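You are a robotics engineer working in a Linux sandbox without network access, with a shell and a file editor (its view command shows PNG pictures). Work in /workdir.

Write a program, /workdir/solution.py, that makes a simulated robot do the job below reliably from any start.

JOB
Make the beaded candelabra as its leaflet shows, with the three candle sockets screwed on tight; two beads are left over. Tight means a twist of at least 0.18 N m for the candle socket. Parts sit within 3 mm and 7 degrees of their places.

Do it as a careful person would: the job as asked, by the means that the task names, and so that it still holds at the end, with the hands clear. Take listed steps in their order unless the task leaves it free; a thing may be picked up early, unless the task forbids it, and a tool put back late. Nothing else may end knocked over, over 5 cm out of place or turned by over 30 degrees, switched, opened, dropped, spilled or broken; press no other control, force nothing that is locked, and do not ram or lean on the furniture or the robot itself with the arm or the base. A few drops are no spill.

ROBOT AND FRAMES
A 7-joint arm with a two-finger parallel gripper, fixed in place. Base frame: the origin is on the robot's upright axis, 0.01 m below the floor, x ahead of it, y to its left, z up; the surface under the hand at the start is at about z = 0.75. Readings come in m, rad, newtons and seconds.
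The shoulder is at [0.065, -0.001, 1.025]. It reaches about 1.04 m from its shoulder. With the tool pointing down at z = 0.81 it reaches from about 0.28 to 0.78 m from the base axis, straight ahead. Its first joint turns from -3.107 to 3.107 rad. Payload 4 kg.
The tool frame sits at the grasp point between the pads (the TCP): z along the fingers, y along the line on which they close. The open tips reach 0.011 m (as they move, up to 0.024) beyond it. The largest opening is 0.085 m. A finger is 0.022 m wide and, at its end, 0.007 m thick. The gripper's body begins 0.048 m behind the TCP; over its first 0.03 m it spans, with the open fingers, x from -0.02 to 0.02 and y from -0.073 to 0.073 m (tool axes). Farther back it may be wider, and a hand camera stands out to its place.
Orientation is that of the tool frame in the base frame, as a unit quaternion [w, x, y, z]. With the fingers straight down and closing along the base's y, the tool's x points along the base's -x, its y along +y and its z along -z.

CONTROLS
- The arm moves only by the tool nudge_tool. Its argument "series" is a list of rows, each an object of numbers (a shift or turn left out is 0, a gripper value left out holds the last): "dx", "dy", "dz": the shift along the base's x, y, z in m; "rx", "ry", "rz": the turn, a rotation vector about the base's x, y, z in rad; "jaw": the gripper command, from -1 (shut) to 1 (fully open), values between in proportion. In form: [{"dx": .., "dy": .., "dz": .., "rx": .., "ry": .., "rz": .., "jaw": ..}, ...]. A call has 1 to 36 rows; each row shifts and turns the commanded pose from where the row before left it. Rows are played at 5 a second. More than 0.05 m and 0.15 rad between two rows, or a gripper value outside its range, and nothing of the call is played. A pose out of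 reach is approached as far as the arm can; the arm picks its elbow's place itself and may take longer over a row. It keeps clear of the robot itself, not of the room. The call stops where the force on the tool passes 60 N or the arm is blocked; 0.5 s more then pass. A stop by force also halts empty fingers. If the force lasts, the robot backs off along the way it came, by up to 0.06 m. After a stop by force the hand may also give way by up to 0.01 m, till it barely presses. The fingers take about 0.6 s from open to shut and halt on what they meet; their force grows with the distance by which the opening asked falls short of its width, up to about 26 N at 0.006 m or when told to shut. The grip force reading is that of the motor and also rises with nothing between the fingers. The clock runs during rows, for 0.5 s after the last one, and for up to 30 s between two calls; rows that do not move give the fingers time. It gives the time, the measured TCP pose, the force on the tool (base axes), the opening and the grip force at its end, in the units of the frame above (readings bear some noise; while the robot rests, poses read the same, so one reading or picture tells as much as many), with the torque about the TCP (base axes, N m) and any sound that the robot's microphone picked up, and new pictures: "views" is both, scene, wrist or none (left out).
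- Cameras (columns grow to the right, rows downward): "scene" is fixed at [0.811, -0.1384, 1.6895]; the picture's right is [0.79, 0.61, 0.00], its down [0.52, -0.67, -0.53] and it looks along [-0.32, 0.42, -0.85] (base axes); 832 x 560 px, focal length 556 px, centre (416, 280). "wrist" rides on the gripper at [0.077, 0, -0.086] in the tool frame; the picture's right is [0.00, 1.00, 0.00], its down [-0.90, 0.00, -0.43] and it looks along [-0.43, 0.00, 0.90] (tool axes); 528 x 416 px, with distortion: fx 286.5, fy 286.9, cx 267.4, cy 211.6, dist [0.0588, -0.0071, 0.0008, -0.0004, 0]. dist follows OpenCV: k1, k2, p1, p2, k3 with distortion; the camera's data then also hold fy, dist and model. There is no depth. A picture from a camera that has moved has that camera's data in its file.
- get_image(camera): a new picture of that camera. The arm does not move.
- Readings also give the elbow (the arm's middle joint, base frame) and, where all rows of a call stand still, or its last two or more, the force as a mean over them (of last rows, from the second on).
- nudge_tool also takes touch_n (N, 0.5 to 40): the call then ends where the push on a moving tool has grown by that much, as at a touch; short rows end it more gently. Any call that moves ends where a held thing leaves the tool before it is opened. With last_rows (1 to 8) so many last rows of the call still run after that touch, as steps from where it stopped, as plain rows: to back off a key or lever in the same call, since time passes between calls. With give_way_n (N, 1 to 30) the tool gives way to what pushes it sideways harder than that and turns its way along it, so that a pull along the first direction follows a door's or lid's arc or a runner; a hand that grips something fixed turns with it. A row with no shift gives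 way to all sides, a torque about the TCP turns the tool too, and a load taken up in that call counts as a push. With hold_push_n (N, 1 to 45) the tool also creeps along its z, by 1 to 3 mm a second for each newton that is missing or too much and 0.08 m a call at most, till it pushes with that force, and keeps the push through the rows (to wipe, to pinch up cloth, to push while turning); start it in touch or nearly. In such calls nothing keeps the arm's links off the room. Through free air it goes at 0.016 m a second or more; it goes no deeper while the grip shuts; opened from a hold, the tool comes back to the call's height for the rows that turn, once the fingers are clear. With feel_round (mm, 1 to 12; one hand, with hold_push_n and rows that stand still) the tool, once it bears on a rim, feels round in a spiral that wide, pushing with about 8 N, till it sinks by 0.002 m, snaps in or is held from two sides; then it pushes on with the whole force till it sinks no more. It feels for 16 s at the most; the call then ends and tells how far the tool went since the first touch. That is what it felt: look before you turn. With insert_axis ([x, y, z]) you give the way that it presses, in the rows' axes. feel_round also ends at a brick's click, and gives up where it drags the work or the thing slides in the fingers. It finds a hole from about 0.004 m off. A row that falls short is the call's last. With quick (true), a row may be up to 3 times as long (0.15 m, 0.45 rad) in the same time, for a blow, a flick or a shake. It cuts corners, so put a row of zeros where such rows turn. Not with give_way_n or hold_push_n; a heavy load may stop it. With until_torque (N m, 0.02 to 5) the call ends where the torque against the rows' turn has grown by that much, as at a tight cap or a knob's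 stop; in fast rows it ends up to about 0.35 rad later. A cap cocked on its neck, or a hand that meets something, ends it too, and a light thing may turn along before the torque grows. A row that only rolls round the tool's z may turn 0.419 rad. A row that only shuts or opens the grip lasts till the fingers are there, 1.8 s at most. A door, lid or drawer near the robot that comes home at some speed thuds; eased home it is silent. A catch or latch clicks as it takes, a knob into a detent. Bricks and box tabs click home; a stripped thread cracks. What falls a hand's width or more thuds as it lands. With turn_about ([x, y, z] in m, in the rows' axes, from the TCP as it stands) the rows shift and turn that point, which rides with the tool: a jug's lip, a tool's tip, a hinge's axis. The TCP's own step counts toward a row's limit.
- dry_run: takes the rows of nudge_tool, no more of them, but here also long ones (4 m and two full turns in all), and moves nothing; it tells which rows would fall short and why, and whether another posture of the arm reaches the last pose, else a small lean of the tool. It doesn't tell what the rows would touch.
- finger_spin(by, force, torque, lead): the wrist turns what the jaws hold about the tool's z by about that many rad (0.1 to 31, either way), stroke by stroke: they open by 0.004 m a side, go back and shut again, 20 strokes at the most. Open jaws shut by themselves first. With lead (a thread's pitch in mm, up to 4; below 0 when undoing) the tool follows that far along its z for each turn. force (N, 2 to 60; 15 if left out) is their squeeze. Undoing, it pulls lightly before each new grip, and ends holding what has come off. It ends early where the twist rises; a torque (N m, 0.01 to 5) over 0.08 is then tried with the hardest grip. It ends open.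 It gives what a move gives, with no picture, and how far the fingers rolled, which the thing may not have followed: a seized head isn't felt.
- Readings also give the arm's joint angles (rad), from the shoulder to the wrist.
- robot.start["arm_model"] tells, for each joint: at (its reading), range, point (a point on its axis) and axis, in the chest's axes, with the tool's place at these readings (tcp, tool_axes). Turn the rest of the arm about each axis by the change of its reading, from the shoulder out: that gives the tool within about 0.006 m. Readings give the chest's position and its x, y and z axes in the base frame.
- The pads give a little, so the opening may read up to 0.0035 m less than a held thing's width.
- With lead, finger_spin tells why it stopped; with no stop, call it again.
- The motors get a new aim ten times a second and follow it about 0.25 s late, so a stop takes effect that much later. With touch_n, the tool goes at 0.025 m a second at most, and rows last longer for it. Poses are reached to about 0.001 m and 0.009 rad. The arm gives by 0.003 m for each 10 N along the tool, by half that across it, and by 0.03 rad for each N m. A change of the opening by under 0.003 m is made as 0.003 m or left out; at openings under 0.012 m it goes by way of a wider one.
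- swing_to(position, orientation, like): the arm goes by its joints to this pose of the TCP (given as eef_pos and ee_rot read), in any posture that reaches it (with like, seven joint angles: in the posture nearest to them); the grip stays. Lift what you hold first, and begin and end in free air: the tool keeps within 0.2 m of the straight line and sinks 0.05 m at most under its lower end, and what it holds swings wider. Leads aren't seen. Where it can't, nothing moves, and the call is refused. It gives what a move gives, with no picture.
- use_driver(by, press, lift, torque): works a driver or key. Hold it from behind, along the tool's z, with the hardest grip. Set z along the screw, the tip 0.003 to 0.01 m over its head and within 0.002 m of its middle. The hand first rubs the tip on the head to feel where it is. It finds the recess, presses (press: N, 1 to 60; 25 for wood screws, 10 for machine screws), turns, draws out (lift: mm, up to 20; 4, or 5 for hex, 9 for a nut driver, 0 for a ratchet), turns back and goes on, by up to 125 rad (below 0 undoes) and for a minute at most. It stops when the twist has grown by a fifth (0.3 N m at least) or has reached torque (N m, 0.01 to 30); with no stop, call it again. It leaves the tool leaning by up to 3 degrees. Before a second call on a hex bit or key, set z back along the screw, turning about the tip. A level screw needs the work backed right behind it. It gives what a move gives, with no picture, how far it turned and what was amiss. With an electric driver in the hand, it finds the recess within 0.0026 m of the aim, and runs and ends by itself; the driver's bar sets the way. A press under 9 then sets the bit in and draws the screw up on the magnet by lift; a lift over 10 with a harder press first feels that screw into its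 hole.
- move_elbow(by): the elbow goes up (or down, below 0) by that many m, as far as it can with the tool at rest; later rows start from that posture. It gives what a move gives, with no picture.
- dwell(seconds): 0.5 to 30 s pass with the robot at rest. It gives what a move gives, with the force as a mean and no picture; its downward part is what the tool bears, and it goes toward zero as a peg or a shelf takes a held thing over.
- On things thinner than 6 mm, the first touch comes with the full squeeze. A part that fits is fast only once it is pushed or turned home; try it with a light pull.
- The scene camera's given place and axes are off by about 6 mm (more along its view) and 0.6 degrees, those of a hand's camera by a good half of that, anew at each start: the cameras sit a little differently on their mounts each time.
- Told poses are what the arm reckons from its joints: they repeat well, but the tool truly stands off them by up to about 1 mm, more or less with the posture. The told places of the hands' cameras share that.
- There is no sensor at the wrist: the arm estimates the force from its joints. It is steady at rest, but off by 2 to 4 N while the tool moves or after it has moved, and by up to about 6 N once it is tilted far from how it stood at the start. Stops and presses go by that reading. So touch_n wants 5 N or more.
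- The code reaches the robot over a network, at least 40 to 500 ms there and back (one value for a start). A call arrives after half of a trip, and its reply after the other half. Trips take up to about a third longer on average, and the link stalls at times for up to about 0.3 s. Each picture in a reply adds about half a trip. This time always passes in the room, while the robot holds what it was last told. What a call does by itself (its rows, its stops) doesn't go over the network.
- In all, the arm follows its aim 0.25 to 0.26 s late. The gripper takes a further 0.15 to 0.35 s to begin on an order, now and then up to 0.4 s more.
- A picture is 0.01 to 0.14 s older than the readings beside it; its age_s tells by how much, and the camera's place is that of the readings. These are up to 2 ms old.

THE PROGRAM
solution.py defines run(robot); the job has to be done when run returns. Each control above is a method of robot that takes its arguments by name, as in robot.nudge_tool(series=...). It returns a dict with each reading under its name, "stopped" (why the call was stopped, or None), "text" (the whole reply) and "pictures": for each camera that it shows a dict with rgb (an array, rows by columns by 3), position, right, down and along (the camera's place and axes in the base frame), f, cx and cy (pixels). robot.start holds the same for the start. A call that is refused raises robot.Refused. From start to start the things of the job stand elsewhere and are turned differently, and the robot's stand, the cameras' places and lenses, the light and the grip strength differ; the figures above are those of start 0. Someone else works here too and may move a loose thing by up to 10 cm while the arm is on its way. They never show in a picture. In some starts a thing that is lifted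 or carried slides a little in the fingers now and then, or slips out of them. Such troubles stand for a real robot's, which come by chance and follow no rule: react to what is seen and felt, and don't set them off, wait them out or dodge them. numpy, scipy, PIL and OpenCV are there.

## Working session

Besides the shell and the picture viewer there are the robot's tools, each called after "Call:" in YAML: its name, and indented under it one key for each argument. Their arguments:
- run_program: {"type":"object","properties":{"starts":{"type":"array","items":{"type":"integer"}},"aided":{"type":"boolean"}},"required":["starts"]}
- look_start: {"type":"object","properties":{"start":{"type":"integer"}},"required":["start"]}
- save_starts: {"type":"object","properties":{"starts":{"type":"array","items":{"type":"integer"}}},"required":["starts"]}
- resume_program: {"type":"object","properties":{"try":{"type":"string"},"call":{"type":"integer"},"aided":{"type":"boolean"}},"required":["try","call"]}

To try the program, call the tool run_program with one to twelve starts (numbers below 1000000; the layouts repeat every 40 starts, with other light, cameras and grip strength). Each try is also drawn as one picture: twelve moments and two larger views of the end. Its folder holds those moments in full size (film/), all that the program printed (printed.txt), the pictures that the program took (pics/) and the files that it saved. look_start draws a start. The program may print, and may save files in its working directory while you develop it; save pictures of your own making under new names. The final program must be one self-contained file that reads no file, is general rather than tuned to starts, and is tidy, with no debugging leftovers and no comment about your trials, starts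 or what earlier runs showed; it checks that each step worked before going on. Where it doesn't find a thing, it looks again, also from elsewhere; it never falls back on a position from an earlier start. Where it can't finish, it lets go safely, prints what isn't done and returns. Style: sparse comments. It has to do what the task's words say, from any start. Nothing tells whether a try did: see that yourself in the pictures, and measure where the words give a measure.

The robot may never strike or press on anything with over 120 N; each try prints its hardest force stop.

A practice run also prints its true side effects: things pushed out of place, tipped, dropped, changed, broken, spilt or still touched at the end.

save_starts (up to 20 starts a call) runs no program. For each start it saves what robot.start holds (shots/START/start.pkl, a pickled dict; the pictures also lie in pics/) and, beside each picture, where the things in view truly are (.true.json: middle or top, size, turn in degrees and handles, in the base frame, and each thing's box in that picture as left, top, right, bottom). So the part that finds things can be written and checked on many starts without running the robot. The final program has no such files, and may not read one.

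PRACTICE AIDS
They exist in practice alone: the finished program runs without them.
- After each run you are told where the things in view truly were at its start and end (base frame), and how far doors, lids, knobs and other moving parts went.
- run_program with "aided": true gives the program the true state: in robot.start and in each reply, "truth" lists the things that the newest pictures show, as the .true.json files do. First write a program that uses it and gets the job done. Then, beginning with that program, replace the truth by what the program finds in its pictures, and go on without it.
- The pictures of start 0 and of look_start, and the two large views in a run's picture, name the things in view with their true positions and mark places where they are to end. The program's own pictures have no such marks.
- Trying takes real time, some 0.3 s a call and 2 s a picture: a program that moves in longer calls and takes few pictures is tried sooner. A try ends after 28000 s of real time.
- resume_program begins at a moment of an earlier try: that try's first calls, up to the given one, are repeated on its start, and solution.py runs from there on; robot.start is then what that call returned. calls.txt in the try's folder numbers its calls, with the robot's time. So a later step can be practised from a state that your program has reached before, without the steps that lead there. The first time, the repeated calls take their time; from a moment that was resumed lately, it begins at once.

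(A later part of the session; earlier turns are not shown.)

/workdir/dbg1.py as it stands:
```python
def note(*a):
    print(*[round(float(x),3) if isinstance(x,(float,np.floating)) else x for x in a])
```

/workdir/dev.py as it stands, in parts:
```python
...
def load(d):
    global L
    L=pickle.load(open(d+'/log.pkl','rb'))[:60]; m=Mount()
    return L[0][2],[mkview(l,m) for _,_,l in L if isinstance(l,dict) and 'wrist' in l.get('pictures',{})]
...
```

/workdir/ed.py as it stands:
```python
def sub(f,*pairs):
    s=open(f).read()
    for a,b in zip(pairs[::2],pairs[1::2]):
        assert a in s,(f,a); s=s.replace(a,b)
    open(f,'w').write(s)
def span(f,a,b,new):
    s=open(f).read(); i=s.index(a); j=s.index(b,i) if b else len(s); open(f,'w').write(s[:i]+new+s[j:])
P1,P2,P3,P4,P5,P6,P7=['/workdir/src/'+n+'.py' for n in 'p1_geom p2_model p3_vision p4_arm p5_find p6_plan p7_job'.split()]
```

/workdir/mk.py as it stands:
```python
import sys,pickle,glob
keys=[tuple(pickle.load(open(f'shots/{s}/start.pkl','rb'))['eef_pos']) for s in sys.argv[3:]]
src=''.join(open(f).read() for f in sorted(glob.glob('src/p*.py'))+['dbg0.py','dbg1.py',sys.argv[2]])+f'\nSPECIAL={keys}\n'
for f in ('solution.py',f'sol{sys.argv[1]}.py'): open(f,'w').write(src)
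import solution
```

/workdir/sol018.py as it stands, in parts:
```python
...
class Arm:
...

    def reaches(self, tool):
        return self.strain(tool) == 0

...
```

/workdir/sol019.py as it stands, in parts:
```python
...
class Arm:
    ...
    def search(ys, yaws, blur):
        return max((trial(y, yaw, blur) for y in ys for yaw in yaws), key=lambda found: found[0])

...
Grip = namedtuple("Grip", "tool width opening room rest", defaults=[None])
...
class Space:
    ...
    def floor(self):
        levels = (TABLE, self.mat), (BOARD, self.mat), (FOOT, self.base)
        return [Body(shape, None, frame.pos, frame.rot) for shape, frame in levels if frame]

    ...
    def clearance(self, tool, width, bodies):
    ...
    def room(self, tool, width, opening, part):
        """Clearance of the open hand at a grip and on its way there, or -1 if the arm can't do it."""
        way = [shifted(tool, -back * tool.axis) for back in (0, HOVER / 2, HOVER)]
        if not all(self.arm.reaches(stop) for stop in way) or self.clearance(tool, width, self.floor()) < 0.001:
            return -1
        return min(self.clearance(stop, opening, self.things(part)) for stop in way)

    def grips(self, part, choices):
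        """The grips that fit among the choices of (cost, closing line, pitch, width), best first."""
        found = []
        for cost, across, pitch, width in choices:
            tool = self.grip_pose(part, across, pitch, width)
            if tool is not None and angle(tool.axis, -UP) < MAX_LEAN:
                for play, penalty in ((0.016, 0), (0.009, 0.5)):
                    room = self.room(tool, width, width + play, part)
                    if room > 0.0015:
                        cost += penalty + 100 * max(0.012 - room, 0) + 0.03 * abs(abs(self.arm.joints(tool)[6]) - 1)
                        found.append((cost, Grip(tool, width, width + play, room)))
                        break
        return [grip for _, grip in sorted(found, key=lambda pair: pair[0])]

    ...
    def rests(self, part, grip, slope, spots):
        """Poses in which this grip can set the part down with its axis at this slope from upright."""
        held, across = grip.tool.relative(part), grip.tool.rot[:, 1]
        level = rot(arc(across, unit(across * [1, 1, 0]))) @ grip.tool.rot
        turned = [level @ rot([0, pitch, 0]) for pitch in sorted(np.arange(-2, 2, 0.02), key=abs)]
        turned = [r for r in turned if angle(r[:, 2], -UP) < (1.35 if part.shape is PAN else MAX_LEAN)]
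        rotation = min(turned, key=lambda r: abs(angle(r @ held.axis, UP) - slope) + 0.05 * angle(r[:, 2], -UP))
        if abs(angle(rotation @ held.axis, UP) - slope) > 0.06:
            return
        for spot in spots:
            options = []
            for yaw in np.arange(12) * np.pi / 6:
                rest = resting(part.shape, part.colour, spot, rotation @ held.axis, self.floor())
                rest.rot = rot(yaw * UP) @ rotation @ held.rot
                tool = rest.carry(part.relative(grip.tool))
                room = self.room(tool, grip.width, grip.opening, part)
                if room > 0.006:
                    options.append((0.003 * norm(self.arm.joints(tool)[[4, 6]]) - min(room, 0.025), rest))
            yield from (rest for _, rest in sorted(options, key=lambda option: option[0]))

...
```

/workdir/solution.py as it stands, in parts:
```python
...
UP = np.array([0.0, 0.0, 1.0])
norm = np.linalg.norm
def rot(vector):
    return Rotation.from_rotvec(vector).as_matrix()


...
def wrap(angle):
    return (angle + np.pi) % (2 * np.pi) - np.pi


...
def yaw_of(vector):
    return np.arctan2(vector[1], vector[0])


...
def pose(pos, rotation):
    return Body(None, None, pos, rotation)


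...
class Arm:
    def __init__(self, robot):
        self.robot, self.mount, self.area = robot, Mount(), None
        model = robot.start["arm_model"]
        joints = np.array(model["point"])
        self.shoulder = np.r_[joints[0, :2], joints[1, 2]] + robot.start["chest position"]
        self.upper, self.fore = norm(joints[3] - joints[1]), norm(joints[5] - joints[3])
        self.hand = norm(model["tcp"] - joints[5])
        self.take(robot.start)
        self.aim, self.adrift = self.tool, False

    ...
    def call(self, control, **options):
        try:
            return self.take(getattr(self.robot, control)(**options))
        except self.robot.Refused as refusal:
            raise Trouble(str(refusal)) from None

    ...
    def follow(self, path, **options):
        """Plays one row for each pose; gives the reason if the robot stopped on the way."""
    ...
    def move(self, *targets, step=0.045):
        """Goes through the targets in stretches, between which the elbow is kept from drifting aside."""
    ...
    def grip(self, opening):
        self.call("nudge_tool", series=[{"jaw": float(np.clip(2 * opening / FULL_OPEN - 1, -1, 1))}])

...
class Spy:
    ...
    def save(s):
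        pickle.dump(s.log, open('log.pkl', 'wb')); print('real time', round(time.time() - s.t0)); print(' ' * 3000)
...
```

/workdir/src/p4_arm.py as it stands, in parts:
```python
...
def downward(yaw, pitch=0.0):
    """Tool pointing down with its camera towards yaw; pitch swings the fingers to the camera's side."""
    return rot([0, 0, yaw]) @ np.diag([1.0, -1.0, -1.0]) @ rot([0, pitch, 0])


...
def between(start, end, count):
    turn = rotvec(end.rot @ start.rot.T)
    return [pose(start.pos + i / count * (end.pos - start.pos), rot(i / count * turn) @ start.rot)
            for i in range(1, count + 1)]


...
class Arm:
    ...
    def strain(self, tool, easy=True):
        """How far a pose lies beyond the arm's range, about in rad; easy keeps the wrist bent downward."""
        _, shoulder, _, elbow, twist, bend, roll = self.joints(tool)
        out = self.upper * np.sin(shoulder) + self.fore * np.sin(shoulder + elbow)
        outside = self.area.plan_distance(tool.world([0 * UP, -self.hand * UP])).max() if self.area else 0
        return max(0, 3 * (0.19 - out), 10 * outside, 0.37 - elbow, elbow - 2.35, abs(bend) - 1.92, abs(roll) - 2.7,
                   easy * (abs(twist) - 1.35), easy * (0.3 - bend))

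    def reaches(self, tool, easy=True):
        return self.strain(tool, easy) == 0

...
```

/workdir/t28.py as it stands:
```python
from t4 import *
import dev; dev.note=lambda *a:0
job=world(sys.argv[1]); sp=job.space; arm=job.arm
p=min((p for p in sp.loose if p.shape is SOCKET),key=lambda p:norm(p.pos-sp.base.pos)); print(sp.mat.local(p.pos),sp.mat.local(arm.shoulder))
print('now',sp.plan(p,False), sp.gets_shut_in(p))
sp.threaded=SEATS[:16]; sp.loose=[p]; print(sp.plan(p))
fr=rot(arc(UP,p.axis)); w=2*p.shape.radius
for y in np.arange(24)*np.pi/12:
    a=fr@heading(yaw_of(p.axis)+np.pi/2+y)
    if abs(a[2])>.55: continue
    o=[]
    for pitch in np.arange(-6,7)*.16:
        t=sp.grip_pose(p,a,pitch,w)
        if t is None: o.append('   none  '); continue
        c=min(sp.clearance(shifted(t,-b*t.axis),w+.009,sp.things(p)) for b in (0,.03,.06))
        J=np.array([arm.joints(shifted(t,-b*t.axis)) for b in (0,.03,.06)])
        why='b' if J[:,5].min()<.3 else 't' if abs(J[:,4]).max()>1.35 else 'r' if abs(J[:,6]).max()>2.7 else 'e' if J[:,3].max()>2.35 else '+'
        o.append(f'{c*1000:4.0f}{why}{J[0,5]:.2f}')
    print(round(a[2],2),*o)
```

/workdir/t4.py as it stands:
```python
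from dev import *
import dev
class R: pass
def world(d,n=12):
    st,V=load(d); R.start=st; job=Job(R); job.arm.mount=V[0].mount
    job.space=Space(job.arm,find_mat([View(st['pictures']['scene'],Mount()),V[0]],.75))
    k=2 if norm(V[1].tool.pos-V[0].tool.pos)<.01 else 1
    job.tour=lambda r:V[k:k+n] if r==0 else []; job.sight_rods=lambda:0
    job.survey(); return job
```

```bash
cd /workdir && grep -E "^Q|swing|nudge.*(reach|stopped)|Error" runs/019_start19/printed.txt | sed 's/ p=\[.*w=/ w=/' | tr -s ' ' | cut -c1-190
```

```text
 #7 swing 0 t=18.4 w=0.0451 real=4.3
Q hover [ 0.73 0.29 -0.29 2.22 0.43 0.35 -0.57] [ 0.97 0.27 0. 2.23 0.18 0.32 -0.33] 1.0
Q grip [ 0.9 0.45 -0.07 2.23 0.56 0.16 -0.7 ] [ 0.96 0.45 0. 2.24 0.41 0.14 -0.56] 0.8
Q rest [ 0.9 0.49 -0.39 1.91 0.33 0.46 -0.17] [ 1.18 0.46 0. 1.92 -0.11 0.45 0.23] 0.2
Q home [ 1.09 0.65 -0.2 1.39 0.13 1.12 -0.2 ] [ 1.21 0.63 0. 1.4 -0. 1.11 -0.1 ] 1.0
Q hover [ 1.12 0.61 -0.24 2.19 1.23 1.03 0.39] [1.31 0.58 0. 2.2 1.17 0.9 0.46] 0.5
Q grip [ 1.05 0.72 -0.17 2.22 1.43 0.94 0.28] [1.18 0.7 0. 2.22 1.39 0.83 0.3 ] 0.7
Q rest [-0.14 0.85 0.07 1.52 -0.85 1.28 -0.75] [-0.19 0.85 0. 1.51 -0.81 1.25 -0.77] 0.7
Q home [ 0.35 0.61 0.02 1.45 -0.02 1.09 -0.02] [ 0.35 0.6 0. 1.46 -0. 1.08 -0.04] 0.7
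Q hover [ 1.06 0.38 -0.17 2.29 1.23 0.64 0.85] [1.2 0.37 0. 2.3 1.18 0.57 0.9 ] 1.0
Q grip [ 1.03 0.54 -0.09 2.29 1.54 0.55 0.59] [1.1 0.53 0. 2.3 1.54 0.5 0.59] 1.0
Q rest [ 0.15 1.06 0.12 0.8 -0.42 1.77 -0.56] [ 0.11 1.06 0. 0.81 -0.33 1.75 -0.6 ] 1.5
Q home [ 0.4 0.6 0.1 1.46 -0.06 1.08 0.02] [ 0.35 0.6 0. 1.46 -0. 1.08 -0.04] 1.2
Q hover [ 0.1 0.24 -0.25 2.28 0.39 0.37 2.52] [0.32 0.22 0. 2.28 0.21 0.36 2.7 ] 1.7
Q grip [ 0.26 0.41 -0.05 2.31 0.56 0.16 2.36] [0.3 0.41 0. 2.31 0.47 0.15 2.45] 1.3
Q rest [ 0.41 0.89 0.27 1.04 -0.25 1.52 -0.1 ] [ 0.3 0.88 0. 1.05 -0.07 1.49 -0.22] 2.2
Q home [ 0.49 0.61 0.24 1.46 -0.16 1.09 0.09] [ 0.35 0.6 0. 1.46 -0. 1.08 -0.04] 1.8
Q hover [ 1.53 0.53 -0.47 2.17 1.33 0.91 -2.46] [ 1.89 0.47 0. 2.19 1.21 0.69 -2.37] 2.8
Q grip [ 1.63 0.63 -0.2 2.18 1.5 0.73 -2.58] [ 1.79 0.61 0. 2.19 1.46 0.62 -2.58] 1.6
Q rest [ 1.57 0.75 -0.22 1.61 0.93 1.12 -2.25] [ 1.71 0.73 0. 1.62 0.79 1.03 -2.17] 2.0
Q home [ 1.03 0.69 -0.38 1.35 0.26 1.15 -0.3 ] [ 1.25 0.65 0. 1.36 -0. 1.13 -0.1 ] 1.6
Q hover [ 0.44 0.6 -0.22 2.13 -1.12 0.74 -0.64] [ 0.6 0.58 0. 2.14 -1.21 0.86 -0.56] 2.0
Q grip [ 0.5 0.73 -0.3 2.14 -1.31 0.6 -0.48] [ 0.72 0.7 0. 2.15 -1.42 0.79 -0.41] 2.0
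Q rest [ 1.55 1.01 -0.24 1.12 0.81 1.59 0.72] [1.66 1. 0. 1.13 0.64 1.51 0.81] 1.3
Q home [ 1.09 0.65 -0.2 1.38 0.14 1.13 -0.21] [ 1.21 0.63 0. 1.4 -0. 1.11 -0.1 ] 1.3
Q hover [ 0.21 0.22 -0.11 2.28 -0.35 0.49 1.08] [ 0.31 0.21 0. 2.29 -0.41 0.49 1.13] 1.2
Q grip [ 0.21 0.4 -0.17 2.33 -0.48 0.25 1.19] [ 0.35 0.39 0. 2.34 -0.7 0.28 1.41] 1.6
Q rest [ 0.49 0.47 0.28 1.88 -0.38 0.59 0.62] [ 0.29 0.46 0. 1.88 -0.14 0.55 0.4 ] 1.3
Q home [ 0.6 0.62 0.44 1.47 -0.28 1.11 0.2 ] [ 0.35 0.6 0. 1.46 -0. 1.08 -0.04] 0.8
Q hover [ 1.25 0.3 -0.06 2.26 -0.22 0.15 0.33] [ 1.31 0.3 0. 2.26 -0.36 0.15 0.47] 1.7
Q grip [ 1.23 0.49 -0.12 2.24 -0.22 -0.03 0.34] [ 1.32 0.49 0. 2.25 0.99 -0.06 -0.88] 1.1
Q rest [ 0.69 0.57 -0.42 1.85 -0.28 0.52 1.16] [ 0.99 0.52 0. 1.86 -0.67 0.6 1.5 ] 1.4
Q home [ 1.3 0.65 0.1 1.36 -0.07 1.13 -0.04] [ 1.25 0.65 0. 1.36 -0. 1.13 -0.1 ] 1.7
Q hover [ 0.85 0.32 0.05 2.33 -1.24 0.43 -1.13] [ 0.81 0.32 0. 2.33 -1.25 0.41 -1.13] 1.8
Q grip [ 0.86 0.5 -0.02 2.32 -1.72 0.35 -0.68] [ 0.89 0.49 0. 2.33 1.39 -0.37 2.48] 1.3
Q rest [1.46 1.01 0.02 0.89 0.32 1.64 0.71] [1.46 1.01 0. 0.89 0.35 1.64 0.69] 1.1
Q home [ 1.29 0.64 0.14 1.4 -0.09 1.12 -0.02] [ 1.21 0.63 0. 1.4 -0. 1.11 -0.1 ] 0.8
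Q hover [ 1.34 0.22 0.23 2.29 0.12 0.34 -0.41] [ 1.16 0.23 0. 2.29 0.31 0.34 -0.62] 1.6
Q grip [ 1.28 0.41 0.19 2.32 0.09 0.12 -0.39] [ 1.14 0.41 0. 2.32 0.72 0.15 -1.02] 1.0
Q rest [ 1.71 0.31 0.49 2.19 0.22 0.5 -1.15] [ 1.32 0.3 0. 2.18 0.52 0.57 -1.46] 0.9
Q home [ 1.09 0.35 0.06 1.89 -0.02 0.9 -0.09] [ 1.05 0.36 0. 1.89 -0. 0.9 -0.12] 0.7
Q hover [ 0.73 0.24 0.27 2.27 -0.12 0.33 0.01] [ 0.51 0.24 0. 2.26 0.12 0.34 -0.23] 1.6
Q grip [ 0.61 0.43 0.14 2.28 -0.2 0.13 0.09] [ 0.51 0.43 0. 2.28 0.28 0.14 -0.4 ] 0.9
Q rest [ 0.42 0.44 0.12 1.94 -0.17 0.47 0.21] [ 0.34 0.44 0. 1.94 -0.03 0.46 0.07] 2.3
Q home [ 0.44 0.6 0.16 1.46 -0.1 1.09 0.05] [ 0.35 0.6 0. 1.46 -0. 1.08 -0.04] 1.9
Q hover [ 0.34 0.34 0.36 2.26 -1.2 0.47 -1.33] [ 0.05 0.33 0. 2.26 -1.07 0.35 -1.45] 2.3
Q grip [ 0.32 0.51 0.29 2.25 -1.59 0.42 -0.98] [ 0.11 0.5 0. 2.25 1.53 -0.28 2.2 ] 2.2
Q rest [ 0.11 1.06 -0.23 0.79 -0.05 1.72 -0.56] [ 0.19 1.04 0. 0.81 -0.22 1.73 -0.47] 2.4
Q home [ 0.15 0.63 -0.32 1.44 0.2 1.1 -0.2 ] [ 0.35 0.6 0. 1.46 0. 1.08 -0.04] 2.1
Q hover [ 0.09 0.3 -0.36 2.27 0.63 0.22 -0.65] [ 0.4 0.28 0. 2.27 0.09 0.19 -0.13] 2.4
Q grip [ 0.4 0.46 0.02 2.27 0.75 0. -0.79] [ 0.4 0.46 0. 2.27 1.06 0.02 -1.1 ] 2.6
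Q rest [ 0.6 0.45 0.08 1.98 0.51 0.46 -1.13] [ 0.55 0.45 0. 1.98 0.6 0.48 -1.22] 3.0
Q home [ 0.12 0.64 -0.38 1.44 0.25 1.1 -0.23] [ 0.35 0.6 0. 1.46 -0. 1.08 -0.04] 2.5
Q hover [ 0.08 0.32 -0.52 2.18 0.15 0.41 0.22] [ 0.52 0.27 0. 2.2 -0.27 0.42 0.63] 3.4
Q grip [ 0.26 0.48 -0.35 2.22 0.26 0.22 0.12] [ 0.54 0.44 0. 2.23 -0.46 0.23 0.81] 2.9
Q rest [ 0.2 0.46 -0.17 1.91 0.13 0.5 -0.07] [ 0.34 0.45 0. 1.91 -0.03 0.49 0.07] 2.3
Q home [ 0.25 0.61 -0.15 1.44 0.09 1.09 -0.11] [ 0.35 0.6 0. 1.46 -0. 1.08 -0.04] 2.1
```

```bash
cd /workdir && export OMP_NUM_THREADS=1 OPENBLAS_NUM_THREADS=1; python - <<'E'
from ed import *
sub(P6,'''        if not all(self.arm.reaches(stop) for stop in way) or self.clearance(tool, width, self.floor()) < 0.001:''','''        if any(self.arm.strain(stop, easy=False) for stop in way) or self.clearance(tool, width, self.floor()) < 0.001:''',
'''                        found.append((cost, Grip(tool, width, width + play, room)))''','''                        found.append((cost + (not self.arm.reaches(tool)), Grip(tool, width, width + play, room)))''',
'''                if room > 0.006:
''','''                if room > 0.006 and self.arm.reaches(tool):
''')
sub(P4,'''    def reaches(self, tool, easy=True):
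        return self.strain(tool, easy) == 0''','''    def reaches(self, tool):
        return self.strain(tool) == 0''')
E
python t28.py runs/018_start19 | head -3 | cut -c1-200; sed -n '680,706p' runs/018_start15/printed.txt | grep -v "views"| cut -c1-250; grep -n "^base\|^sighted" runs/018_start15/printed.txt | cut -c1-150
```

```text
[ 0.0789 -0.0283  0.0136] [ 0.0051 -0.4769  0.2702]
now Grip(tool=<dev.Body object at 0x7f17adbe7b60>, width=0.028600000000000004, opening=0.0446, room=0.01775782424113908, rest=<dev.Body object at 0x7f17a18344b0>) False
Grip(tool=<dev.Body object at 0x7f17adbe7690>, width=0.028600000000000004, opening=0.0446, room=0.01577833919299028, rest=<dev.Body object at 0x7f17adbe7cb0>)
in hand [-0.401 -0.003 -0.299] 0.015 0.677
rod [-0.592  0.093 -0.   ] 0.703
  #525 nudge 3  t=1331.6 p=[0.4929, -0.3256, 0.9058] F=[0.1, 0.7, -1.0] w=0.0265   real=2.6
  #526 nudge 8 {'touch_n': 6} t=1334.0 p=[0.4927, -0.326, 0.8952] F=[-0.6, 1.9, 2.5] w=0.0265   real=9.4
enter (0, 0) False [-0.306 -0.229 -3.2  ] 7.4
  #527 finge 0 {'by': 20, 'lead': 1.25, 'torque': 0.35} t=1398.0 p=[0.4932, -0.3261, 0.8943] F=[-0.1, 2.5, -1.3] w=0.0407  {'fingers rolled': 15.708, 'strokes': 6} real=263.0
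  #528 finge 0 {'by': 20, 'lead': 1.25, 'torque': 0.35} t=1474.8 p=[0.5007, -0.3233, 0.8958] F=[-1.8, 1.0, 2.4] w=0.06 it turns too hard, or the strokes slip, at about 0.34 N m {'fingers rolled': 12.06, 'strokes': 6} real=299.9
  #529 nudge 3  t=1476.3 p=[0.5013, -0.3234, 0.9491] F=[-2.0, -0.1, 2.3] w=0.06   real=1.4
  #530 move_ 0 {'by': 0.2} t=1478.0 p=[0.5015, -0.3234, 0.9488] F=[-1.2, 1.1, 1.4] w=0.06  {'out of reach, approached as far as the arm can': 'row 1'} real=1.1
  #531 nudge 1  t=1479.5 p=[0.5015, -0.3233, 0.9486] F=[-1.2, 1.1, 1.5] w=0.0851   real=0.9
  #532 nudge 27  t=1485.8 p=[0.4935, -0.3262, 0.9866] F=[-0.5, 0.9, -0.3] w=0.0851   real=3.7
  #533 move_ 0 {'by': 0.2} t=1487.3 p=[0.4936, -0.3262, 0.987] F=[0.0, 1.0, 0.1] w=0.0851  {'out of reach, approached as far as the arm can': 'row 1'} real=1.0
  #535 nudge 2  t=1489.9 p=[0.4979, -0.2412, 0.9881] F=[-0.2, 2.2, 2.3] w=0.0851   real=0.9
  #537 nudge 2  t=1492.4 p=[0.5024, -0.1562, 0.9872] F=[-2.3, 4.4, 0.9] w=0.0851   real=0.9
  #539 nudge 23  t=1499.2 p=[0.5029, -0.1569, 0.9878] F=[-0.4, 1.1, -0.2] w=0.0851   real=3.5
  #541 nudge 2  t=1501.7 p=[0.4983, -0.2419, 0.9878] F=[-1.5, -0.6, -0.1] w=0.0851   real=0.9
  #543 nudge 2  t=1504.2 p=[0.4939, -0.3263, 0.9873] F=[0.0, 1.2, 0.6] w=0.0851   real=1.0
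sighted [-7.238 -2.231 -0.827] [0.32, 0.3, 0.47, 0.42, 0.28, 0.28]
Trying again: the base is no longer where it was
  #545 nudge 1  t=1506.5 p=[0.4937, -0.3264, 0.9933] F=[-0.6, 1.3, 1.0] w=0.0851   real=0.8
  #546 nudge 10  t=1509.6 p=[0.5002, -0.1105, 1.0387] F=[-0.3, 0.7, -0.7] w=0.0851   real=1.8
40:base [0.05 0.22 0.21 0.81 0.81 0.81 0.81 0.81 0.81] [0.    0.045 0.001]
59:sighted [-0.084  0.378 -0.407] [0.62, 0.73, 0.79, 0.84, 0.88, 0.88]
167:base [0.77 0.78 0.77 0.78 0.78 0.77 0.78 0.77 0.78] [0.    0.045 0.001]
181:sighted [-0.042  0.516 -0.333] [0.67, 0.71, 0.82, 0.85, 0.84, 0.9]
585:sighted [-0.036  0.476  0.014] [0.74, 0.76, 0.75, 0.99, 0.92, 0.9]
703:sighted [-7.238 -2.231 -0.827] [0.32, 0.3, 0.47, 0.42, 0.28, 0.28]
738:base [0.65 0.64 0.17 0.65 0.65 0.64 0.64 0.65 0.64] [0.002 0.035 0.   ]
752:sighted [-0.311  0.325 -0.072] [0.71, 0.76, 0.81, 0.99, 0.93, 0.9]
775:sighted [-0.052 -0.054 -0.174] [0.69, 0.74, 0.82, 0.99, 0.91, 0.92]
862:sighted [ 0.074 -0.163  0.021] [0.72, 0.7, 0.82, 0.99, 0.94, 0.91]
```

```bash
cd /workdir && sed -n '543,558p' runs/018_start28/printed.txt | grep -v "views"| cut -c1-330;  sed -n '603,634p' runs/018_start28/printed.txt | grep -v "views"| cut -c1-330 | head -14; grep -n "^base\|^sighted" runs/018_start28/printed.txt | cut -c1-150; cat t15.py
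```

```text
  #407 nudge 1  t=1126.1 p=[0.4757, -0.2776, 0.7761] F=[0.5, -0.4, -0.7] w=0.0274   real=6.8
closed [-0.408 -0.053 14.238] [-0.344 -0.52  14.237]
  #409 nudge 18  t=1131.9 p=[0.5157, -0.1415, 0.9155] F=[-0.4, -1.1, -0.7] w=0.0274   real=10.6
in hand [ 0.31  -0.04   0.243] 0.019 0.751
rod [-0.616 -0.119 -0.   ] 0.859
  #411 nudge 2  t=1134.3 p=[0.5157, -0.1416, 0.9033] F=[0.4, -0.9, 0.0] w=0.0274   real=1.8
  #412 nudge 8 {'touch_n': 6} t=1137.0 p=[0.5162, -0.1418, 0.895] F=[-1.4, 0.0, 0.2] w=0.0266 stopped in row 8: the force on the tool changed by as much as was aske  real=11.3
enter (0, 0) True [-0.269  0.638 -2.031] 6.267
  #413 finge 0 {'by': 20, 'lead': 1.25, 'torque': 0.35} t=1199.4 p=[0.5162, -0.142, 0.891] F=[-0.1, -0.2, 0.8] w=0.0411  {'fingers rolled': 15.708, 'strokes': 6} real=256.9
  #414 finge 0 {'by': 20, 'lead': 1.25, 'torque': 0.35} t=1261.2 p=[0.5241, -0.1464, 0.8898] F=[0.4, -0.8, -0.5] w=0.0403  {'fingers rolled': 12.566, 'strokes': 5} real=249.9
  #415 finge 0 {'by': 20, 'lead': 1.25, 'torque': 0.35} t=1264.1 p=[0.5255, -0.15, 0.8903] F=[0.6, -1.6, -1.0] w=0.0 the jaws are shut, and hold nothing {'fingers rolled': 0.0, 'strokes': 0} real=13.7
  #416 finge 0 {'by': 20, 'lead': 1.25, 'torque': 0.35} t=1266.4 p=[0.5255, -0.15, 0.8903] F=[0.4, -1.4, -1.1] w=0.0 the jaws are shut, and hold nothing {'fingers rolled': 0.0, 'strokes': 0} real=14.1
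Trying again: the socket does not come tight
  #417 nudge 4  t=1268.0 p=[0.5256, -0.1493, 0.9511] F=[0.4, -1.0, 0.9] w=0.0   real=5.5
  #462 nudge 2  t=1363.0 p=[0.5079, -0.0494, 0.9875] F=[-2.1, 0.5, 0.7] w=0.0851   real=0.9
  #464 nudge 2  t=1365.4 p=[0.5061, -0.1343, 0.9877] F=[0.3, -0.5, -1.2] w=0.0851   real=0.8
sighted [-0.091  0.154  0.039] [0.95, 0.97, 0.94, 0.97, 0.99, 0.94]
gap gold socket 0.825 [-0.03  -0.056  0.299]
    gold socket 0.919 [0.173 0.102 0.013] [-0.825  0.565 -0.02 ] 1
  #466 nudge 12  t=1375.1 p=[0.5061, -0.1336, 0.9389] F=[1.1, -0.9, 0.1] w=0.0851   real=5.1
  #467 nudge 1  t=1377.1 p=[0.5066, -0.1336, 0.9385] F=[0.2, -0.4, 0.0] w=0.0407   real=1.2
  #468 nudge 1  t=1378.1 p=[0.5068, -0.1337, 0.9312] F=[-0.2, -0.7, 1.2] w=0.0407   real=0.6
  #469 nudge 9 {'touch_n': 8} t=1380.8 p=[0.5068, -0.1341, 0.8904] F=[-1.4, -0.7, 0.7] w=0.0407   real=1.5
  #470 nudge 1  t=1382.3 p=[0.5062, -0.1342, 0.8908] F=[-1.4, -2.4, 0.4] w=0.0274   real=4.9
  #471 finge 0 {'by': 20, 'lead': 1.25, 'torque': 0.35} t=1442.1 p=[0.5058, -0.134, 0.8914] F=[-0.8, 0.0, 0.7] w=0.0414  {'fingers rolled': 12.566, 'strokes': 5} real=242.7
  #472 finge 0 {'by': 20, 'lead': 1.25, 'torque': 0.35} t=1510.8 p=[0.5096, -0.1403, 0.9006] F=[0.2, -0.1, -0.2] w=0.0625 it turns too hard, or the strokes slip, at about 0.27 N m {'fingers rolled': 5.393, 'strokes': 6} real=225.1
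  #473 nudge 3  t=1512.2 p=[0.5089, -0.1396, 0.9474] F=[0.3, -0.9, -1.7] w=0.0625   real=0.8
  #474 nudge 1  t=1513.6 p=[0.5091, -0.1397, 0.9474] F=[0.2, -1.0, -1.5] w=0.0851   real=0.7
41:base [0.27 0.24 0.24 0.85 0.85 0.85 0.85 0.86 0.86] [0.    0.045 0.001]
59:sighted [ 0.148  0.205 -0.044] [0.84, 0.87, 0.89, 0.93, 0.95, 0.89]
469:sighted [-0.279  0.594 -0.08 ] [0.92, 0.96, 0.89, 0.99, 0.99, 0.94]
595:base [0.72 0.11 0.19 0.72 0.72 0.72 0.72 0.72 0.72] [-0.008  0.04   0.   ]
608:sighted [-0.091  0.154  0.039] [0.95, 0.97, 0.94, 0.97, 0.99, 0.94]
632:sighted [-6.379 -1.055 -0.612] [0.14, 0.26, 0.28, 0.09, 0.08, 0.14]
668:base [0.78 0.78 0.78 0.78 0.78 0.78 0.78 0.78 0.78] [-0.004  0.028  0.   ]
681:sighted [-0.183 -0.066 -0.17 ] [0.95, 0.97, 0.95, 0.99, 0.88, 0.92]
706:sighted [0.419 4.838 0.303] [0.85, 0.92, 0.93, 0.97, 0.96, 0.91]
812:sighted [-0.105 -0.118  0.057] [0.84, 0.96, 0.95, 0.99, 0.99, 0.95]
import sys,pickle,glob,numpy as np
np.set_printoptions(suppress=True,precision=2,linewidth=200)
for d in sorted(glob.glob(sys.argv[1])):
    L=pickle.load(open(d+'/log.pkl','rb'))
    for n,(name,k,l) in enumerate(L):
        if name=='finger_spin' and isinstance(l,dict) and k['by']>0:
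            p=L[n-1][2]
            print(d[-7:],n,'J0',np.array(p['joint angles'])[[2,3,4,6]],'J1',np.array(l['joint angles'])[[2,4,6]],'d',(np.array(l['eef_pos'])-p['eef_pos'])*1000,l['grip_width'],l['fingers rolled'],l['strokes'],round(l['t']-p['t']),(l['stopped'] or '')[:12])
```

```bash
cd /workdir && cat > t15.py <<'E'
import sys,pickle,glob,numpy as np,re
for d in sorted(glob.glob(sys.argv[1])):
    L=pickle.load(open(d+'/slim.pkl','rb')); o=''
    for n,(name,k,l) in enumerate(L):
        if name=='finger_spin' and isinstance(l,dict) and k['by']>0:
            p=L[n-1][2]; dd=(np.array(l['eef_pos'])-p['eef_pos'])*1000; s=l['stopped'] or ''
            if L[n-1][0]!='finger_spin': o+=f" || g{p['gripper_force']:.0f}"
            m=re.search(r'([\d.]+) N m',s)
            o+=f" [{np.hypot(*dd[:2]):.1f},{dd[2]:.1f} r{l['fingers rolled']:.1f}/{l['strokes']}"+(f" w{l['grip_width']*1000:.0f} {'ROSE' if 'rose' in s else 'SLIP' if 'slip' in s else s[:9]}{m[1] if m else ''}" if s else '')+"]"
    print(d[5:8],d[14:],o)
E
python t15.py 'runs/01[458]*'
```

```text
014 0  || g26 [0.6,-3.1 r15.0/6] [0.4,-1.5 r10.7/6 w42 ROSE] || g25 [0.3,-1.6 r15.2/6] [0.3,-2.3 r10.3/6 w41 ROSE] || g26 [1.4,-1.8 r15.0/6] [0.7,-1.9 r10.7/6 w42 ROSE] || g26 [1.1,-2.5 r15.0/6] [0.5,1.2 r3.6/4 w41 ROSE]
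014 1  || g32 [0.5,-3.3 r16.6/6] [1.5,-0.5 r9.2/6 w40 ROSE] || g31 [1.0,-1.5 r15.4/6] [0.8,0.0 r9.7/6 w40 ROSE] || g32 [1.8,-2.0 r15.2/6] [0.3,-1.3 r10.3/6 w40 ROSE] || g32 [0.8,-2.9 r15.2/6] [0.6,0.4 r4.7/5 w40 ROSE]
014 10  || g25 [1.2,-2.3 r15.0/6] [0.3,-1.3 r11.0/7 w40 ROSE] || g25 [0.9,-2.9 r15.2/6] [2.9,6.5 r13.0/8 w61 ROSE] || g25 [0.2,0.0 r0.7/2 w42 ROSE] || g24 [0.3,-3.3 r16.4/6] [0.9,-1.4 r8.7/6 w40 ROSE]
014 14  || g39 [0.6,-2.7 r16.6/6] [2.1,-1.2 r8.9/5 w40 ROSE] || g39 [0.1,-2.2 r15.2/6] [0.4,-1.2 r10.3/7 w40 ROSE] || g39 [0.2,-2.6 r15.0/6] [0.8,-2.2 r10.1/6 w41 ROSE] || g39 [0.5,-2.3 r15.0/6] [0.8,1.3 r4.5/4 w41 ROSE]
014 26  || g35 [0.5,-4.1 r16.9/6] [0.6,-1.5 r8.6/6 w40 ROSE] || g35 [0.4,-3.0 r15.7/6] [0.5,-1.8 r9.7/6 w40 ROSE] || g35 [0.6,-4.1 r15.5/6] [1.0,-1.8 r9.6/6 w40 ROSE]
014 30  || g42 [1.5,-2.6 r15.0/6] [0.8,-3.1 r10.2/6 w40 ROSE] || g42 [0.6,-2.2 r15.2/6] [0.9,-0.8 r9.7/6 w40 ROSE] || g42 [0.3,-2.7 r15.2/6] [1.6,-1.3 r10.4/6 w40 ROSE]
014 31  || g26 [0.3,-3.0 r15.4/6] [0.6,-1.3 r10.3/6 w41 ROSE] || g26 [0.8,-3.5 r15.5/6] [0.3,-2.3 r9.7/6 w40 ROSE] || g26 [1.1,-3.5 r15.5/6] [1.3,-1.4 r10.3/6 w40 ROSE] || g26 [0.6,-2.6 r15.5/6] [1.6,1.8 r4.0/5 w40 ROSE]
014 34  || g22 [0.7,-2.5 r15.5/6] [1.6,-2.0 r9.6/7 w40 ROSE] || g22 [0.4,-2.0 r15.7/6] [0.4,-0.9 r9.5/6 w40 ROSE] || g22 [0.8,-2.3 r15.7/6] [1.0,-2.3 r9.6/6 w41 ROSE]
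014 5  || g34 [0.1,-1.7 r15.0/6] [0.8,-1.6 r9.9/6 w40 ROSE] || g34 [0.7,-1.4 r15.0/6] [0.3,-2.1 r10.3/6 w40 ROSE] || g34 [0.7,-2.4 r14.8/6] [0.8,-1.7 r10.8/7 w41 ROSE]
014 9  || g36 [0.4,-4.0 r15.4/6] [0.7,-2.3 r9.7/6 w40 ROSE] || g35 [0.8,-2.8 r15.4/6] [1.0,-1.2 r9.7/6 w40 ROSE] || g37 [0.2,-3.7 r15.4/6] [1.8,-1.0 r10.2/6 w40 ROSE]
015 12  || g45 [1.0,-1.4 r16.8/6] [1.0,-0.7 r8.3/5 w40 ROSE]
015 13  || g31 [0.6,-2.4 r14.8/6] [0.7,-1.5 r10.1/6 w40 ROSE] || g31 [1.1,-1.7 r15.0/6] [1.3,-1.6 r9.8/6 w42 ROSE] || g30 [0.2,-3.0 r15.0/6] [0.1,-0.8 r10.3/6 w40 ROSE]
015 2 
015 23  || g38 [0.3,-2.6 r15.5/6] [0.7,-1.4 r9.6/6 w40 ROSE] || g39 [1.1,-2.4 r15.7/6] [1.0,-2.1 r9.7/6 w40 ROSE] || g38 [0.6,-3.0 r15.7/6] [0.6,-0.5 r9.7/6 w42 ROSE]
015 25  || g39 [0.9,-2.3 r15.0/6] [0.4,-1.0 r10.2/6 w40 ROSE] || g39 [0.9,-3.5 r15.2/6] [1.0,-1.8 r10.2/6 w41 ROSE] || g39 [0.4,-1.8 r15.0/6] [0.9,-1.4 r10.1/6 w40 ROSE]
015 3  || g42 [1.0,-1.9 r16.4/6] [0.8,-2.1 r8.7/5 w41 ROSE] || g43 [0.3,-1.7 r15.2/6] [0.3,-0.5 r9.9/6 w40 ROSE] || g43 [1.3,-1.0 r14.8/6] [0.6,-0.8 r10.1/6 w40 ROSE]
015 32 
015 37  || g44 [0.7,-1.9 r15.5/6] [1.2,-1.5 r9.7/6 w42 ROSE] || g44 [0.4,-2.6 r15.7/6] [1.5,-1.0 r9.4/6 w40 ROSE] || g44 [0.6,-3.1 r15.7/6] [0.3,-1.9 r9.6/6 w40 ROSE]
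015 4  || g41 [0.7,-1.9 r16.6/6] [0.7,-1.1 r8.6/5 w40 ROSE] || g41 [0.5,-2.1 r15.2/6] [2.0,-0.9 r10.3/6 w42 ROSE] || g40 [0.6,-1.7 r15.0/6] [2.0,-2.0 r10.3/6 w40 ROSE]
015 6  || g27 [0.6,-2.8 r15.0/6] [0.8,-0.6 r10.5/6 w41 ROSE] || g26 [0.5,-1.9 r15.0/6] [0.5,-1.3 r10.2/6 w40 ROSE] || g27 [0.9,-2.2 r15.0/6] [0.8,-1.7 r10.0/6 w41 ROSE]
015 7  || g41 [0.4,-2.4 r16.4/6] [0.3,-1.6 r9.0/5 w42 ROSE] || g40 [1.4,-2.8 r15.0/6] [0.7,-2.2 r10.1/6 w40 ROSE] || g41 [0.1,-2.8 r16.6/6] [0.3,-0.4 r8.8/5 w41 ROSE]
015 8  || g44 [0.3,-3.1 r16.6/6] [1.3,-1.8 r8.7/5 w39 ROSE] || g43 [0.7,-1.7 r15.2/6] [0.4,-1.4 r10.2/6 w39 ROSE] || g44 [0.7,-2.9 r15.0/6] [0.1,-1.2 r10.1/6 w41 ROSE]
018 11  || g32 [0.6,-1.4 r15.4/6] [0.8,-1.2 r9.7/6 w40 ROSE] || g31 [0.6,-2.2 r15.5/6] [0.5,-1.5 r9.7/6 w42 ROSE] || g32 [0.6,-1.3 r15.5/6] [0.3,-1.0 r9.4/6 w41 ROSE]
018 15  || g28 [0.5,-1.8 r15.7/6] [1.1,-1.0 r9.5/6 w40 ROSE] || g28 [0.5,-0.9 r15.7/6] [8.0,1.5 r12.1/6 w60 SLIP0.34] || g27 [0.5,-0.3 r0.8/2 w41 ROSE] || g28 [0.4,-2.1 r15.7/6] [1.1,-1.3 r9.4/6 w40 ROSE]
018 17  || g44 [0.2,-1.9 r15.2/6] [0.4,0.3 r10.1/6 w40 ROSE] || g44 [0.4,-1.2 r15.4/6] [0.6,-1.7 r9.7/6 w40 ROSE] || g44 [0.8,-2.5 r15.4/6] [0.1,-1.2 r10.1/6 w40 ROSE]
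018 18 
018 19  || g23 [1.2,-3.2 r16.6/6] [0.3,-2.5 r8.7/5 w40 ROSE] || g22 [0.6,-2.4 r15.4/6] [0.9,-0.5 r10.1/7 w41 ROSE]
018 20  || g33 [0.9,-2.4 r15.7/6] [0.4,-1.1 r9.6/6 w40 ROSE] || g33 [0.4,-1.9 r15.7/6] [0.2,-1.0 r9.4/6 w40 ROSE] || g33 [0.9,-2.8 r15.7/6] [0.0,-0.6 r9.4/6 w41 ROSE]
018 21  || g23 [1.3,-3.3 r16.6/6] [3.8,-1.3 r12.6/5] [4.1,-0.4 r4.4/5 w42 ROSE] || g23 [0.7,-2.0 r15.2/6] [3.6,-2.1 r10.3/6 w40 ROSE] || g22 [0.1,-1.5 r15.0/6] [1.6,-3.1 r10.4/6 w41 ROSE]
018 22  || g22 [0.5,-4.0 r16.9/6] [0.5,-1.9 r8.3/6 w41 ROSE] || g23 [0.3,-2.1 r15.7/6] [0.8,-1.6 r9.8/6 w40 ROSE] || g23 [0.4,-2.3 r15.5/6] [0.4,-1.8 r9.8/6 w41 ROSE]
018 24  || g39 [1.3,-3.2 r16.4/6] [1.3,-1.5 r8.9/5 w40 ROSE] || g39 [0.6,-3.2 r15.2/6] [0.9,-2.3 r9.9/6 w40 ROSE] || g39 [0.3,-3.6 r14.8/6] [1.4,-1.8 r10.2/6 w41 ROSE]
018 27  || g39 [0.3,-2.2 r15.0/6] [0.9,-1.8 r10.6/7 w41 ROSE] || g39 [0.8,-1.4 r15.2/6] [0.2,-1.8 r10.1/6 w41 ROSE] || g38 [0.2,-3.1 r15.0/6] [0.3,-0.7 r10.1/6 w41 ROSE]
018 28  || g20 [0.5,-4.1 r17.1/6] [0.6,-1.8 r7.6/5 w40 SLIP0.26] [1.6,1.6 r8.9/5] [2.9,0.3 r2.2/4 w41 SLIP0.32] || g19 [0.2,-4.0 r15.7/6] [9.0,-1.2 r12.6/5] [3.9,0.5 r0.0/0 w0 the jaws ] [0.0,0.0 r0.0/0 w0 the jaws ] || g20 [0.4,0.6 r12.6/5] [7.4,9.2 r5.4/6 w62 SLIP0.27] || g20 [5.9,1.4 r12.6/5] [11.7,0.3 r1.2/3 w40 SLIP0.33] || g20 [0.2,-3.2 r15.7/6] [0.5,-0.7 r8.7/5 w40 SLIP0.26] [0.9,0.6 r0.6/3 w41 SLIP0.29]
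018 33  || g39 [0.8,-0.7 r15.7/6] [0.3,-0.4 r9.6/6 w40 ROSE] || g39 [1.0,-1.7 r15.7/6] [0.7,-1.7 r9.7/7 w40 ROSE] || g39 [0.5,-2.3 r15.7/6] [0.2,-1.3 r9.6/6 w40 ROSE]
```

```bash
cd /workdir && grep -m2 "finge " runs/018_start28/printed.txt | cut -c1-60; cat > exp8.py <<'E'
def run(r):
    robot=Spy(r); robot.cut=140
    if 'arm_model' not in r.start: r.start['arm_model']=MODEL
    arm=Arm(robot)
    def yaw():
        arm.call('nudge_tool',series=[{'dx':0}],views='wrist'); T=arm.reply['truth']
        if isinstance(T,dict): T=T.get('things') or [t for v in T.values() for t in (v['things'] if isinstance(v,dict) else v)]
        s=min((t for t in T if 'socket' in t['name']),key=lambda t:norm(t['centre']-arm.tool.pos)); return s['yaw'],s['centre']
    def spin(tq,by=20):
        for _ in range(3):
            s=arm.spin(by=by,lead=1.25,torque=tq)
            if s: break
        print('Q spin',tq,s,arm.reply['fingers rolled'],arm.reply['strokes'],yaw())
    def probe(n,step,grip=True,stop=.3):
        if grip: arm.grip(0)
        y0=yaw_of(arm.tool.rot[:,0]); a0=arm.aim; out=[]
        for i in range(n):
            arm.follow([pose(arm.aim.pos,rot(-step*UP)@arm.aim.rot)])
            y=yaw()[0] if grip else 0; out.append((round(np.degrees(wrap(yaw_of(arm.tool.rot[:,0])-y0)),1),arm.reply['ft_torque'][2],y))
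        print('Q probe',grip,out); arm.grip(.041); print('Q open',arm.reply['ft_torque'],yaw()); arm.move(a0)
    try:
        spin(.09); probe(4,.05,False); probe(20,.05)
        for tq in (.15,.19,.23,.23):
            print('Q undo',arm.spin(by=-2.5,lead=-1.25,torque=.7),yaw()); spin(tq,6)
        probe(8,.03)
    except Exception:
        import traceback; print(traceback.format_exc())
    robot.save()
E
cat > addmodel.py <<'E'
import pickle,numpy as np,sys
m=pickle.load(open(sys.argv[1]+'/slim.pkl','rb'))[0][2]['arm_model']
open('/workdir/solution.py','a').write('\nMODEL='+repr({k:np.array(v).tolist() for k,v in m.items()})+'\n')
E
python mk.py 020 exp8.py; python addmodel.py runs/018_start28; python - <<'E'
import pickle
L=pickle.load(open('/workdir/runs/018_start28/slim.pkl','rb')); print(str(L[410][2]['truth'])[:400])
E
```

```text
  #333 finge 0 {'by': 20, 'lead': 1.25, 'torque': 0.35} t=82
  #334 finge 0 {'by': 20, 'lead': 1.25, 'torque': 0.35} t=87
[{'name': 'teal saucer bead', 'centre': [0.516, -0.141, 0.774], 'size': [0.044, 0.042, 0.017], 'yaw': -33.0, 'tilt': 0, 'foot_top_z': [0.765, 0.782]}, {'name': 'pink ball bead', 'centre': [0.511, 0.028, 0.798], 'size': [0.036, 0.034, 0.032], 'yaw': -113.0, 'tilt': 0, 'foot_top_z': [0.782, 0.814]}, {'name': 'cream barrel bead', 'centre': [0.515, -0.141, 0.833], 'size': [0.028, 0.027, 0.038], 'yaw':
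```

Call:
resume_program:
  try: "018_start28"
  call: 333
  aided: true

```text
start 28: the program ran to its end; ended at 1106 s after 89 calls; force stops 0; side effects: none; picture: runs/020_start28/film.png
truly, at the start (base frame, m): teal saucer bead middle [0.506, 0.267, 0.752], turned 72.0 degrees; pink ball bead middle [0.579, 0.128, 0.759], turned -88.0 degrees; cream barrel bead middle [0.362, 0.253, 0.762], turned -90.0 degrees; drip pan middle [0.338, -0.13, 0.749], turned 172.0 degrees; purple barrel bead middle [0.42, 0.275, 0.762], turned -88.0 degrees; cream saucer bead middle [0.343, 0.197, 0.752], turned -88.0 degrees; teal ball bead middle [0.575, 0.202, 0.759], turned -88.0 degrees; pink saucer bead middle [0.501, 0.202, 0.752], turned -88.0 degrees; cream ball bead middle [0.484, 0.148, 0.759], turned -93.0 degrees; drip pan middle [0.525, -0.397, 0.749], turned 175.0 degrees; teal saucer bead middle [0.42, 0.198, 0.752], turned -88.0 degrees; pink ball bead middle [0.573, 0.279, 0.759], turned -88.0 degrees; cream barrel bead middle [0.348, 0.122, 0.762], turned -88.0 degrees; drip pan middle [0.419, -0.171, 0.749], turned -85.0 degrees; candle socket middle [0.573, -0.234, 0.757], turned -34.0 degrees; candle socket middle [0.497, -0.219, 0.757], turned -54.0 degrees
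truly, at the end (base frame, m): teal saucer bead middle [0.516, -0.142, 0.774], turned -33.0 degrees; pink ball bead middle [0.511, 0.028, 0.798], turned -113.0 degrees; cream barrel bead middle [0.516, -0.142, 0.833], turned -115.0 degrees; drip pan middle [0.511, 0.028, 0.858], turned 32.0 degrees; purple barrel bead middle [0.514, -0.056, 0.784], turned -103.0 degrees; cream saucer bead middle [0.513, -0.056, 0.811], turned 144.0 degrees; teal ball bead middle [0.513, -0.057, 0.836], turned -97.0 degrees; pink saucer bead middle [0.513, -0.056, 0.86], turned 138.0 degrees; cream ball bead middle [0.513, -0.056, 0.885], turned 156.0 degrees; drip pan middle [0.525, -0.397, 0.749], turned 175.0 degrees; teal saucer bead middle [0.51, 0.028, 0.774], turned -135.0 degrees; pink ball bead middle [0.515, -0.142, 0.798], turned 137.0 degrees; cream barrel bead middle [0.511, 0.029, 0.833], turned -5.0 degrees; drip pan middle [0.419, -0.171, 0.749], turned -85.0 degrees; candle socket middle [0.576, -0.232, 0.757], turned 52.0 degrees; candle socket middle [0.5, -0.217, 0.757], turned 32.0 degrees
```

```bash
cd /workdir; grep -E "^Q|Error" runs/020_start28/printed.txt | cut -c1-700
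```

```text
Q spin 0.09 the twist at the wrist rose to the torque asked for 7.854 5 (32.0, [0.5, -0.217, 0.757])
Q probe False [(-2.9, 0.12, 0), (-5.7, -0.06, 0), (-8.9, -0.16, 0), (-11.3, 0.01, 0)]
Q open [0.16, 0.04, 0.02] (32.0, [0.5, -0.217, 0.757])
Q probe True [(-3.0, -0.11, 32.0), (-5.6, -0.07, 32.0), (-8.5, 0.03, 32.0), (-11.4, 0.11, 32.0), (-14.4, 0.02, 32.0), (-17.0, 0.1, 32.0), (-19.9, 0.02, 32.0), (-22.7, 0.03, 32.0), (-25.6, 0.0, 32.0), (-28.2, 0.17, 32.0), (-31.5, 0.09, 32.0), (-34.2, 0.24, 32.0), (-37.1, 0.15, 32.0), (-40.0, -0.02, 32.0), (-42.9, -0.07, 32.0), (-46.1, -0.03, 32.0), (-48.7, 0.0, 32.0), (-51.6, 0.06, 32.0), (-54.2, -0.08, 32.0), (-57.1, 0.11, 32.0)]
Q open [0.24, -0.05, -0.02] (32.0, [0.5, -0.217, 0.757])
Q undo None (32.0, [0.5, -0.217, 0.757])
Q spin 0.15 the twist at the wrist rose to the torque asked for 1.955 3 (32.0, [0.5, -0.217, 0.757])
Q undo None (32.0, [0.5, -0.217, 0.757])
Q spin 0.19 the twist at the wrist rose to the torque asked for 2.758 3 (32.0, [0.5, -0.217, 0.757])
Q undo None (32.0, [0.5, -0.217, 0.757])
Q spin 0.23 the twist at the wrist rose to the torque asked for 2.566 4 (32.0, [0.5, -0.217, 0.757])
Q undo None (32.0, [0.5, -0.217, 0.757])
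Q spin 0.23 the twist at the wrist rose to the torque asked for 2.566 4 (32.0, [0.5, -0.217, 0.757])
Q probe True [(-1.1, 0.09, 32.0), (-2.9, 0.05, 32.0), (-4.7, -0.01, 32.0), (-6.3, 0.07, 32.0), (-8.4, -0.02, 32.0), (-10.1, -0.07, 32.0), (-11.6, 0.11, 32.0), (-13.3, 0.01, 32.0)]
Q open [0.22, -0.06, -0.18] (32.0, [0.5, -0.217, 0.757])
```

```bash
cd /workdir && python - <<'E'
from ed import *
span('exp8.py','        spin(.09)','    except Exception','''        print('Q start',yaw())
        for tq in (.05,.09,.13,.17,.2,.23,.23,.26): spin(tq)
        for tq in (.15,.23,.23,.23):
            print('Q undo',arm.spin(by=-4,lead=-1.25,torque=.7),yaw()); spin(tq,8)
        print('Q undo',arm.spin(by=-2.5,lead=-1.25,torque=.7),yaw()); spin(.05,8)
        arm.move(pose(arm.aim.pos,downward(yaw_of(arm.aim.pos)+1.5))); arm.grip(0)
        for tq in (.05,.1,.14,.18,.21,.24,.27,.3):
            y0=yaw_of(arm.tool.rot[:,0])
            s=arm.follow(between(arm.aim,pose(arm.aim.pos,rot(-.5*UP)@arm.aim.rot),16),until_torque=tq); t=arm.reply['ft_torque'][2]
            print('Q until',tq,(s or '')[:40],round(np.degrees(wrap(yaw_of(arm.tool.rot[:,0])-y0)),1),t,yaw())
''')
E
python mk.py 021 exp8.py; python addmodel.py runs/018_start28
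```

```text
(no output)
```

Call:
resume_program:
  try: "018_start28"
  call: 413
  aided: true

```text
start 28: the program ran to its end; ended at 1670 s after 55 calls; force stops 0; side effects: candle cup is still touched; picture: runs/021_start28/film.png
truly, at the start (base frame, m): teal saucer bead middle [0.506, 0.267, 0.752], turned 72.0 degrees; pink ball bead middle [0.579, 0.128, 0.759], turned -88.0 degrees; cream barrel bead middle [0.362, 0.253, 0.762], turned -90.0 degrees; drip pan middle [0.338, -0.13, 0.749], turned 172.0 degrees; purple barrel bead middle [0.42, 0.275, 0.762], turned -88.0 degrees; cream saucer bead middle [0.343, 0.197, 0.752], turned -88.0 degrees; teal ball bead middle [0.575, 0.202, 0.759], turned -88.0 degrees; pink saucer bead middle [0.501, 0.202, 0.752], turned -88.0 degrees; cream ball bead middle [0.484, 0.148, 0.759], turned -93.0 degrees; drip pan middle [0.525, -0.397, 0.749], turned 175.0 degrees; teal saucer bead middle [0.42, 0.198, 0.752], turned -88.0 degrees; pink ball bead middle [0.573, 0.279, 0.759], turned -88.0 degrees; cream barrel bead middle [0.348, 0.122, 0.762], turned -88.0 degrees; drip pan middle [0.419, -0.171, 0.749], turned -85.0 degrees; candle socket middle [0.573, -0.234, 0.757], turned -34.0 degrees; candle socket middle [0.497, -0.219, 0.757], turned -54.0 degrees
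truly, at the end (base frame, m): teal saucer bead middle [0.505, -0.159, 0.774], turned -36.0 degrees; pink ball bead middle [0.508, 0.011, 0.798], turned -115.0 degrees; cream barrel bead middle [0.505, -0.159, 0.833], turned -120.0 degrees; drip pan middle [0.508, 0.011, 0.858], turned 30.0 degrees; purple barrel bead middle [0.507, -0.074, 0.784], turned -106.0 degrees; cream saucer bead middle [0.506, -0.073, 0.811], turned 141.0 degrees; teal ball bead middle [0.506, -0.074, 0.836], turned -100.0 degrees; pink saucer bead middle [0.506, -0.074, 0.86], turned 135.0 degrees; cream ball bead middle [0.506, -0.074, 0.885], turned 154.0 degrees; drip pan middle [0.525, -0.398, 0.749], turned 175.0 degrees; teal saucer bead middle [0.507, 0.011, 0.774], turned -137.0 degrees; pink ball bead middle [0.504, -0.159, 0.798], turned 133.0 degrees; cream barrel bead middle [0.508, 0.011, 0.833], turned -6.0 degrees; drip pan middle [0.505, -0.159, 0.858], turned 178.0 degrees; candle socket middle [0.576, -0.233, 0.757], turned 51.0 degrees; candle socket middle [0.505, -0.159, 0.876], turned -51.0 degrees
```

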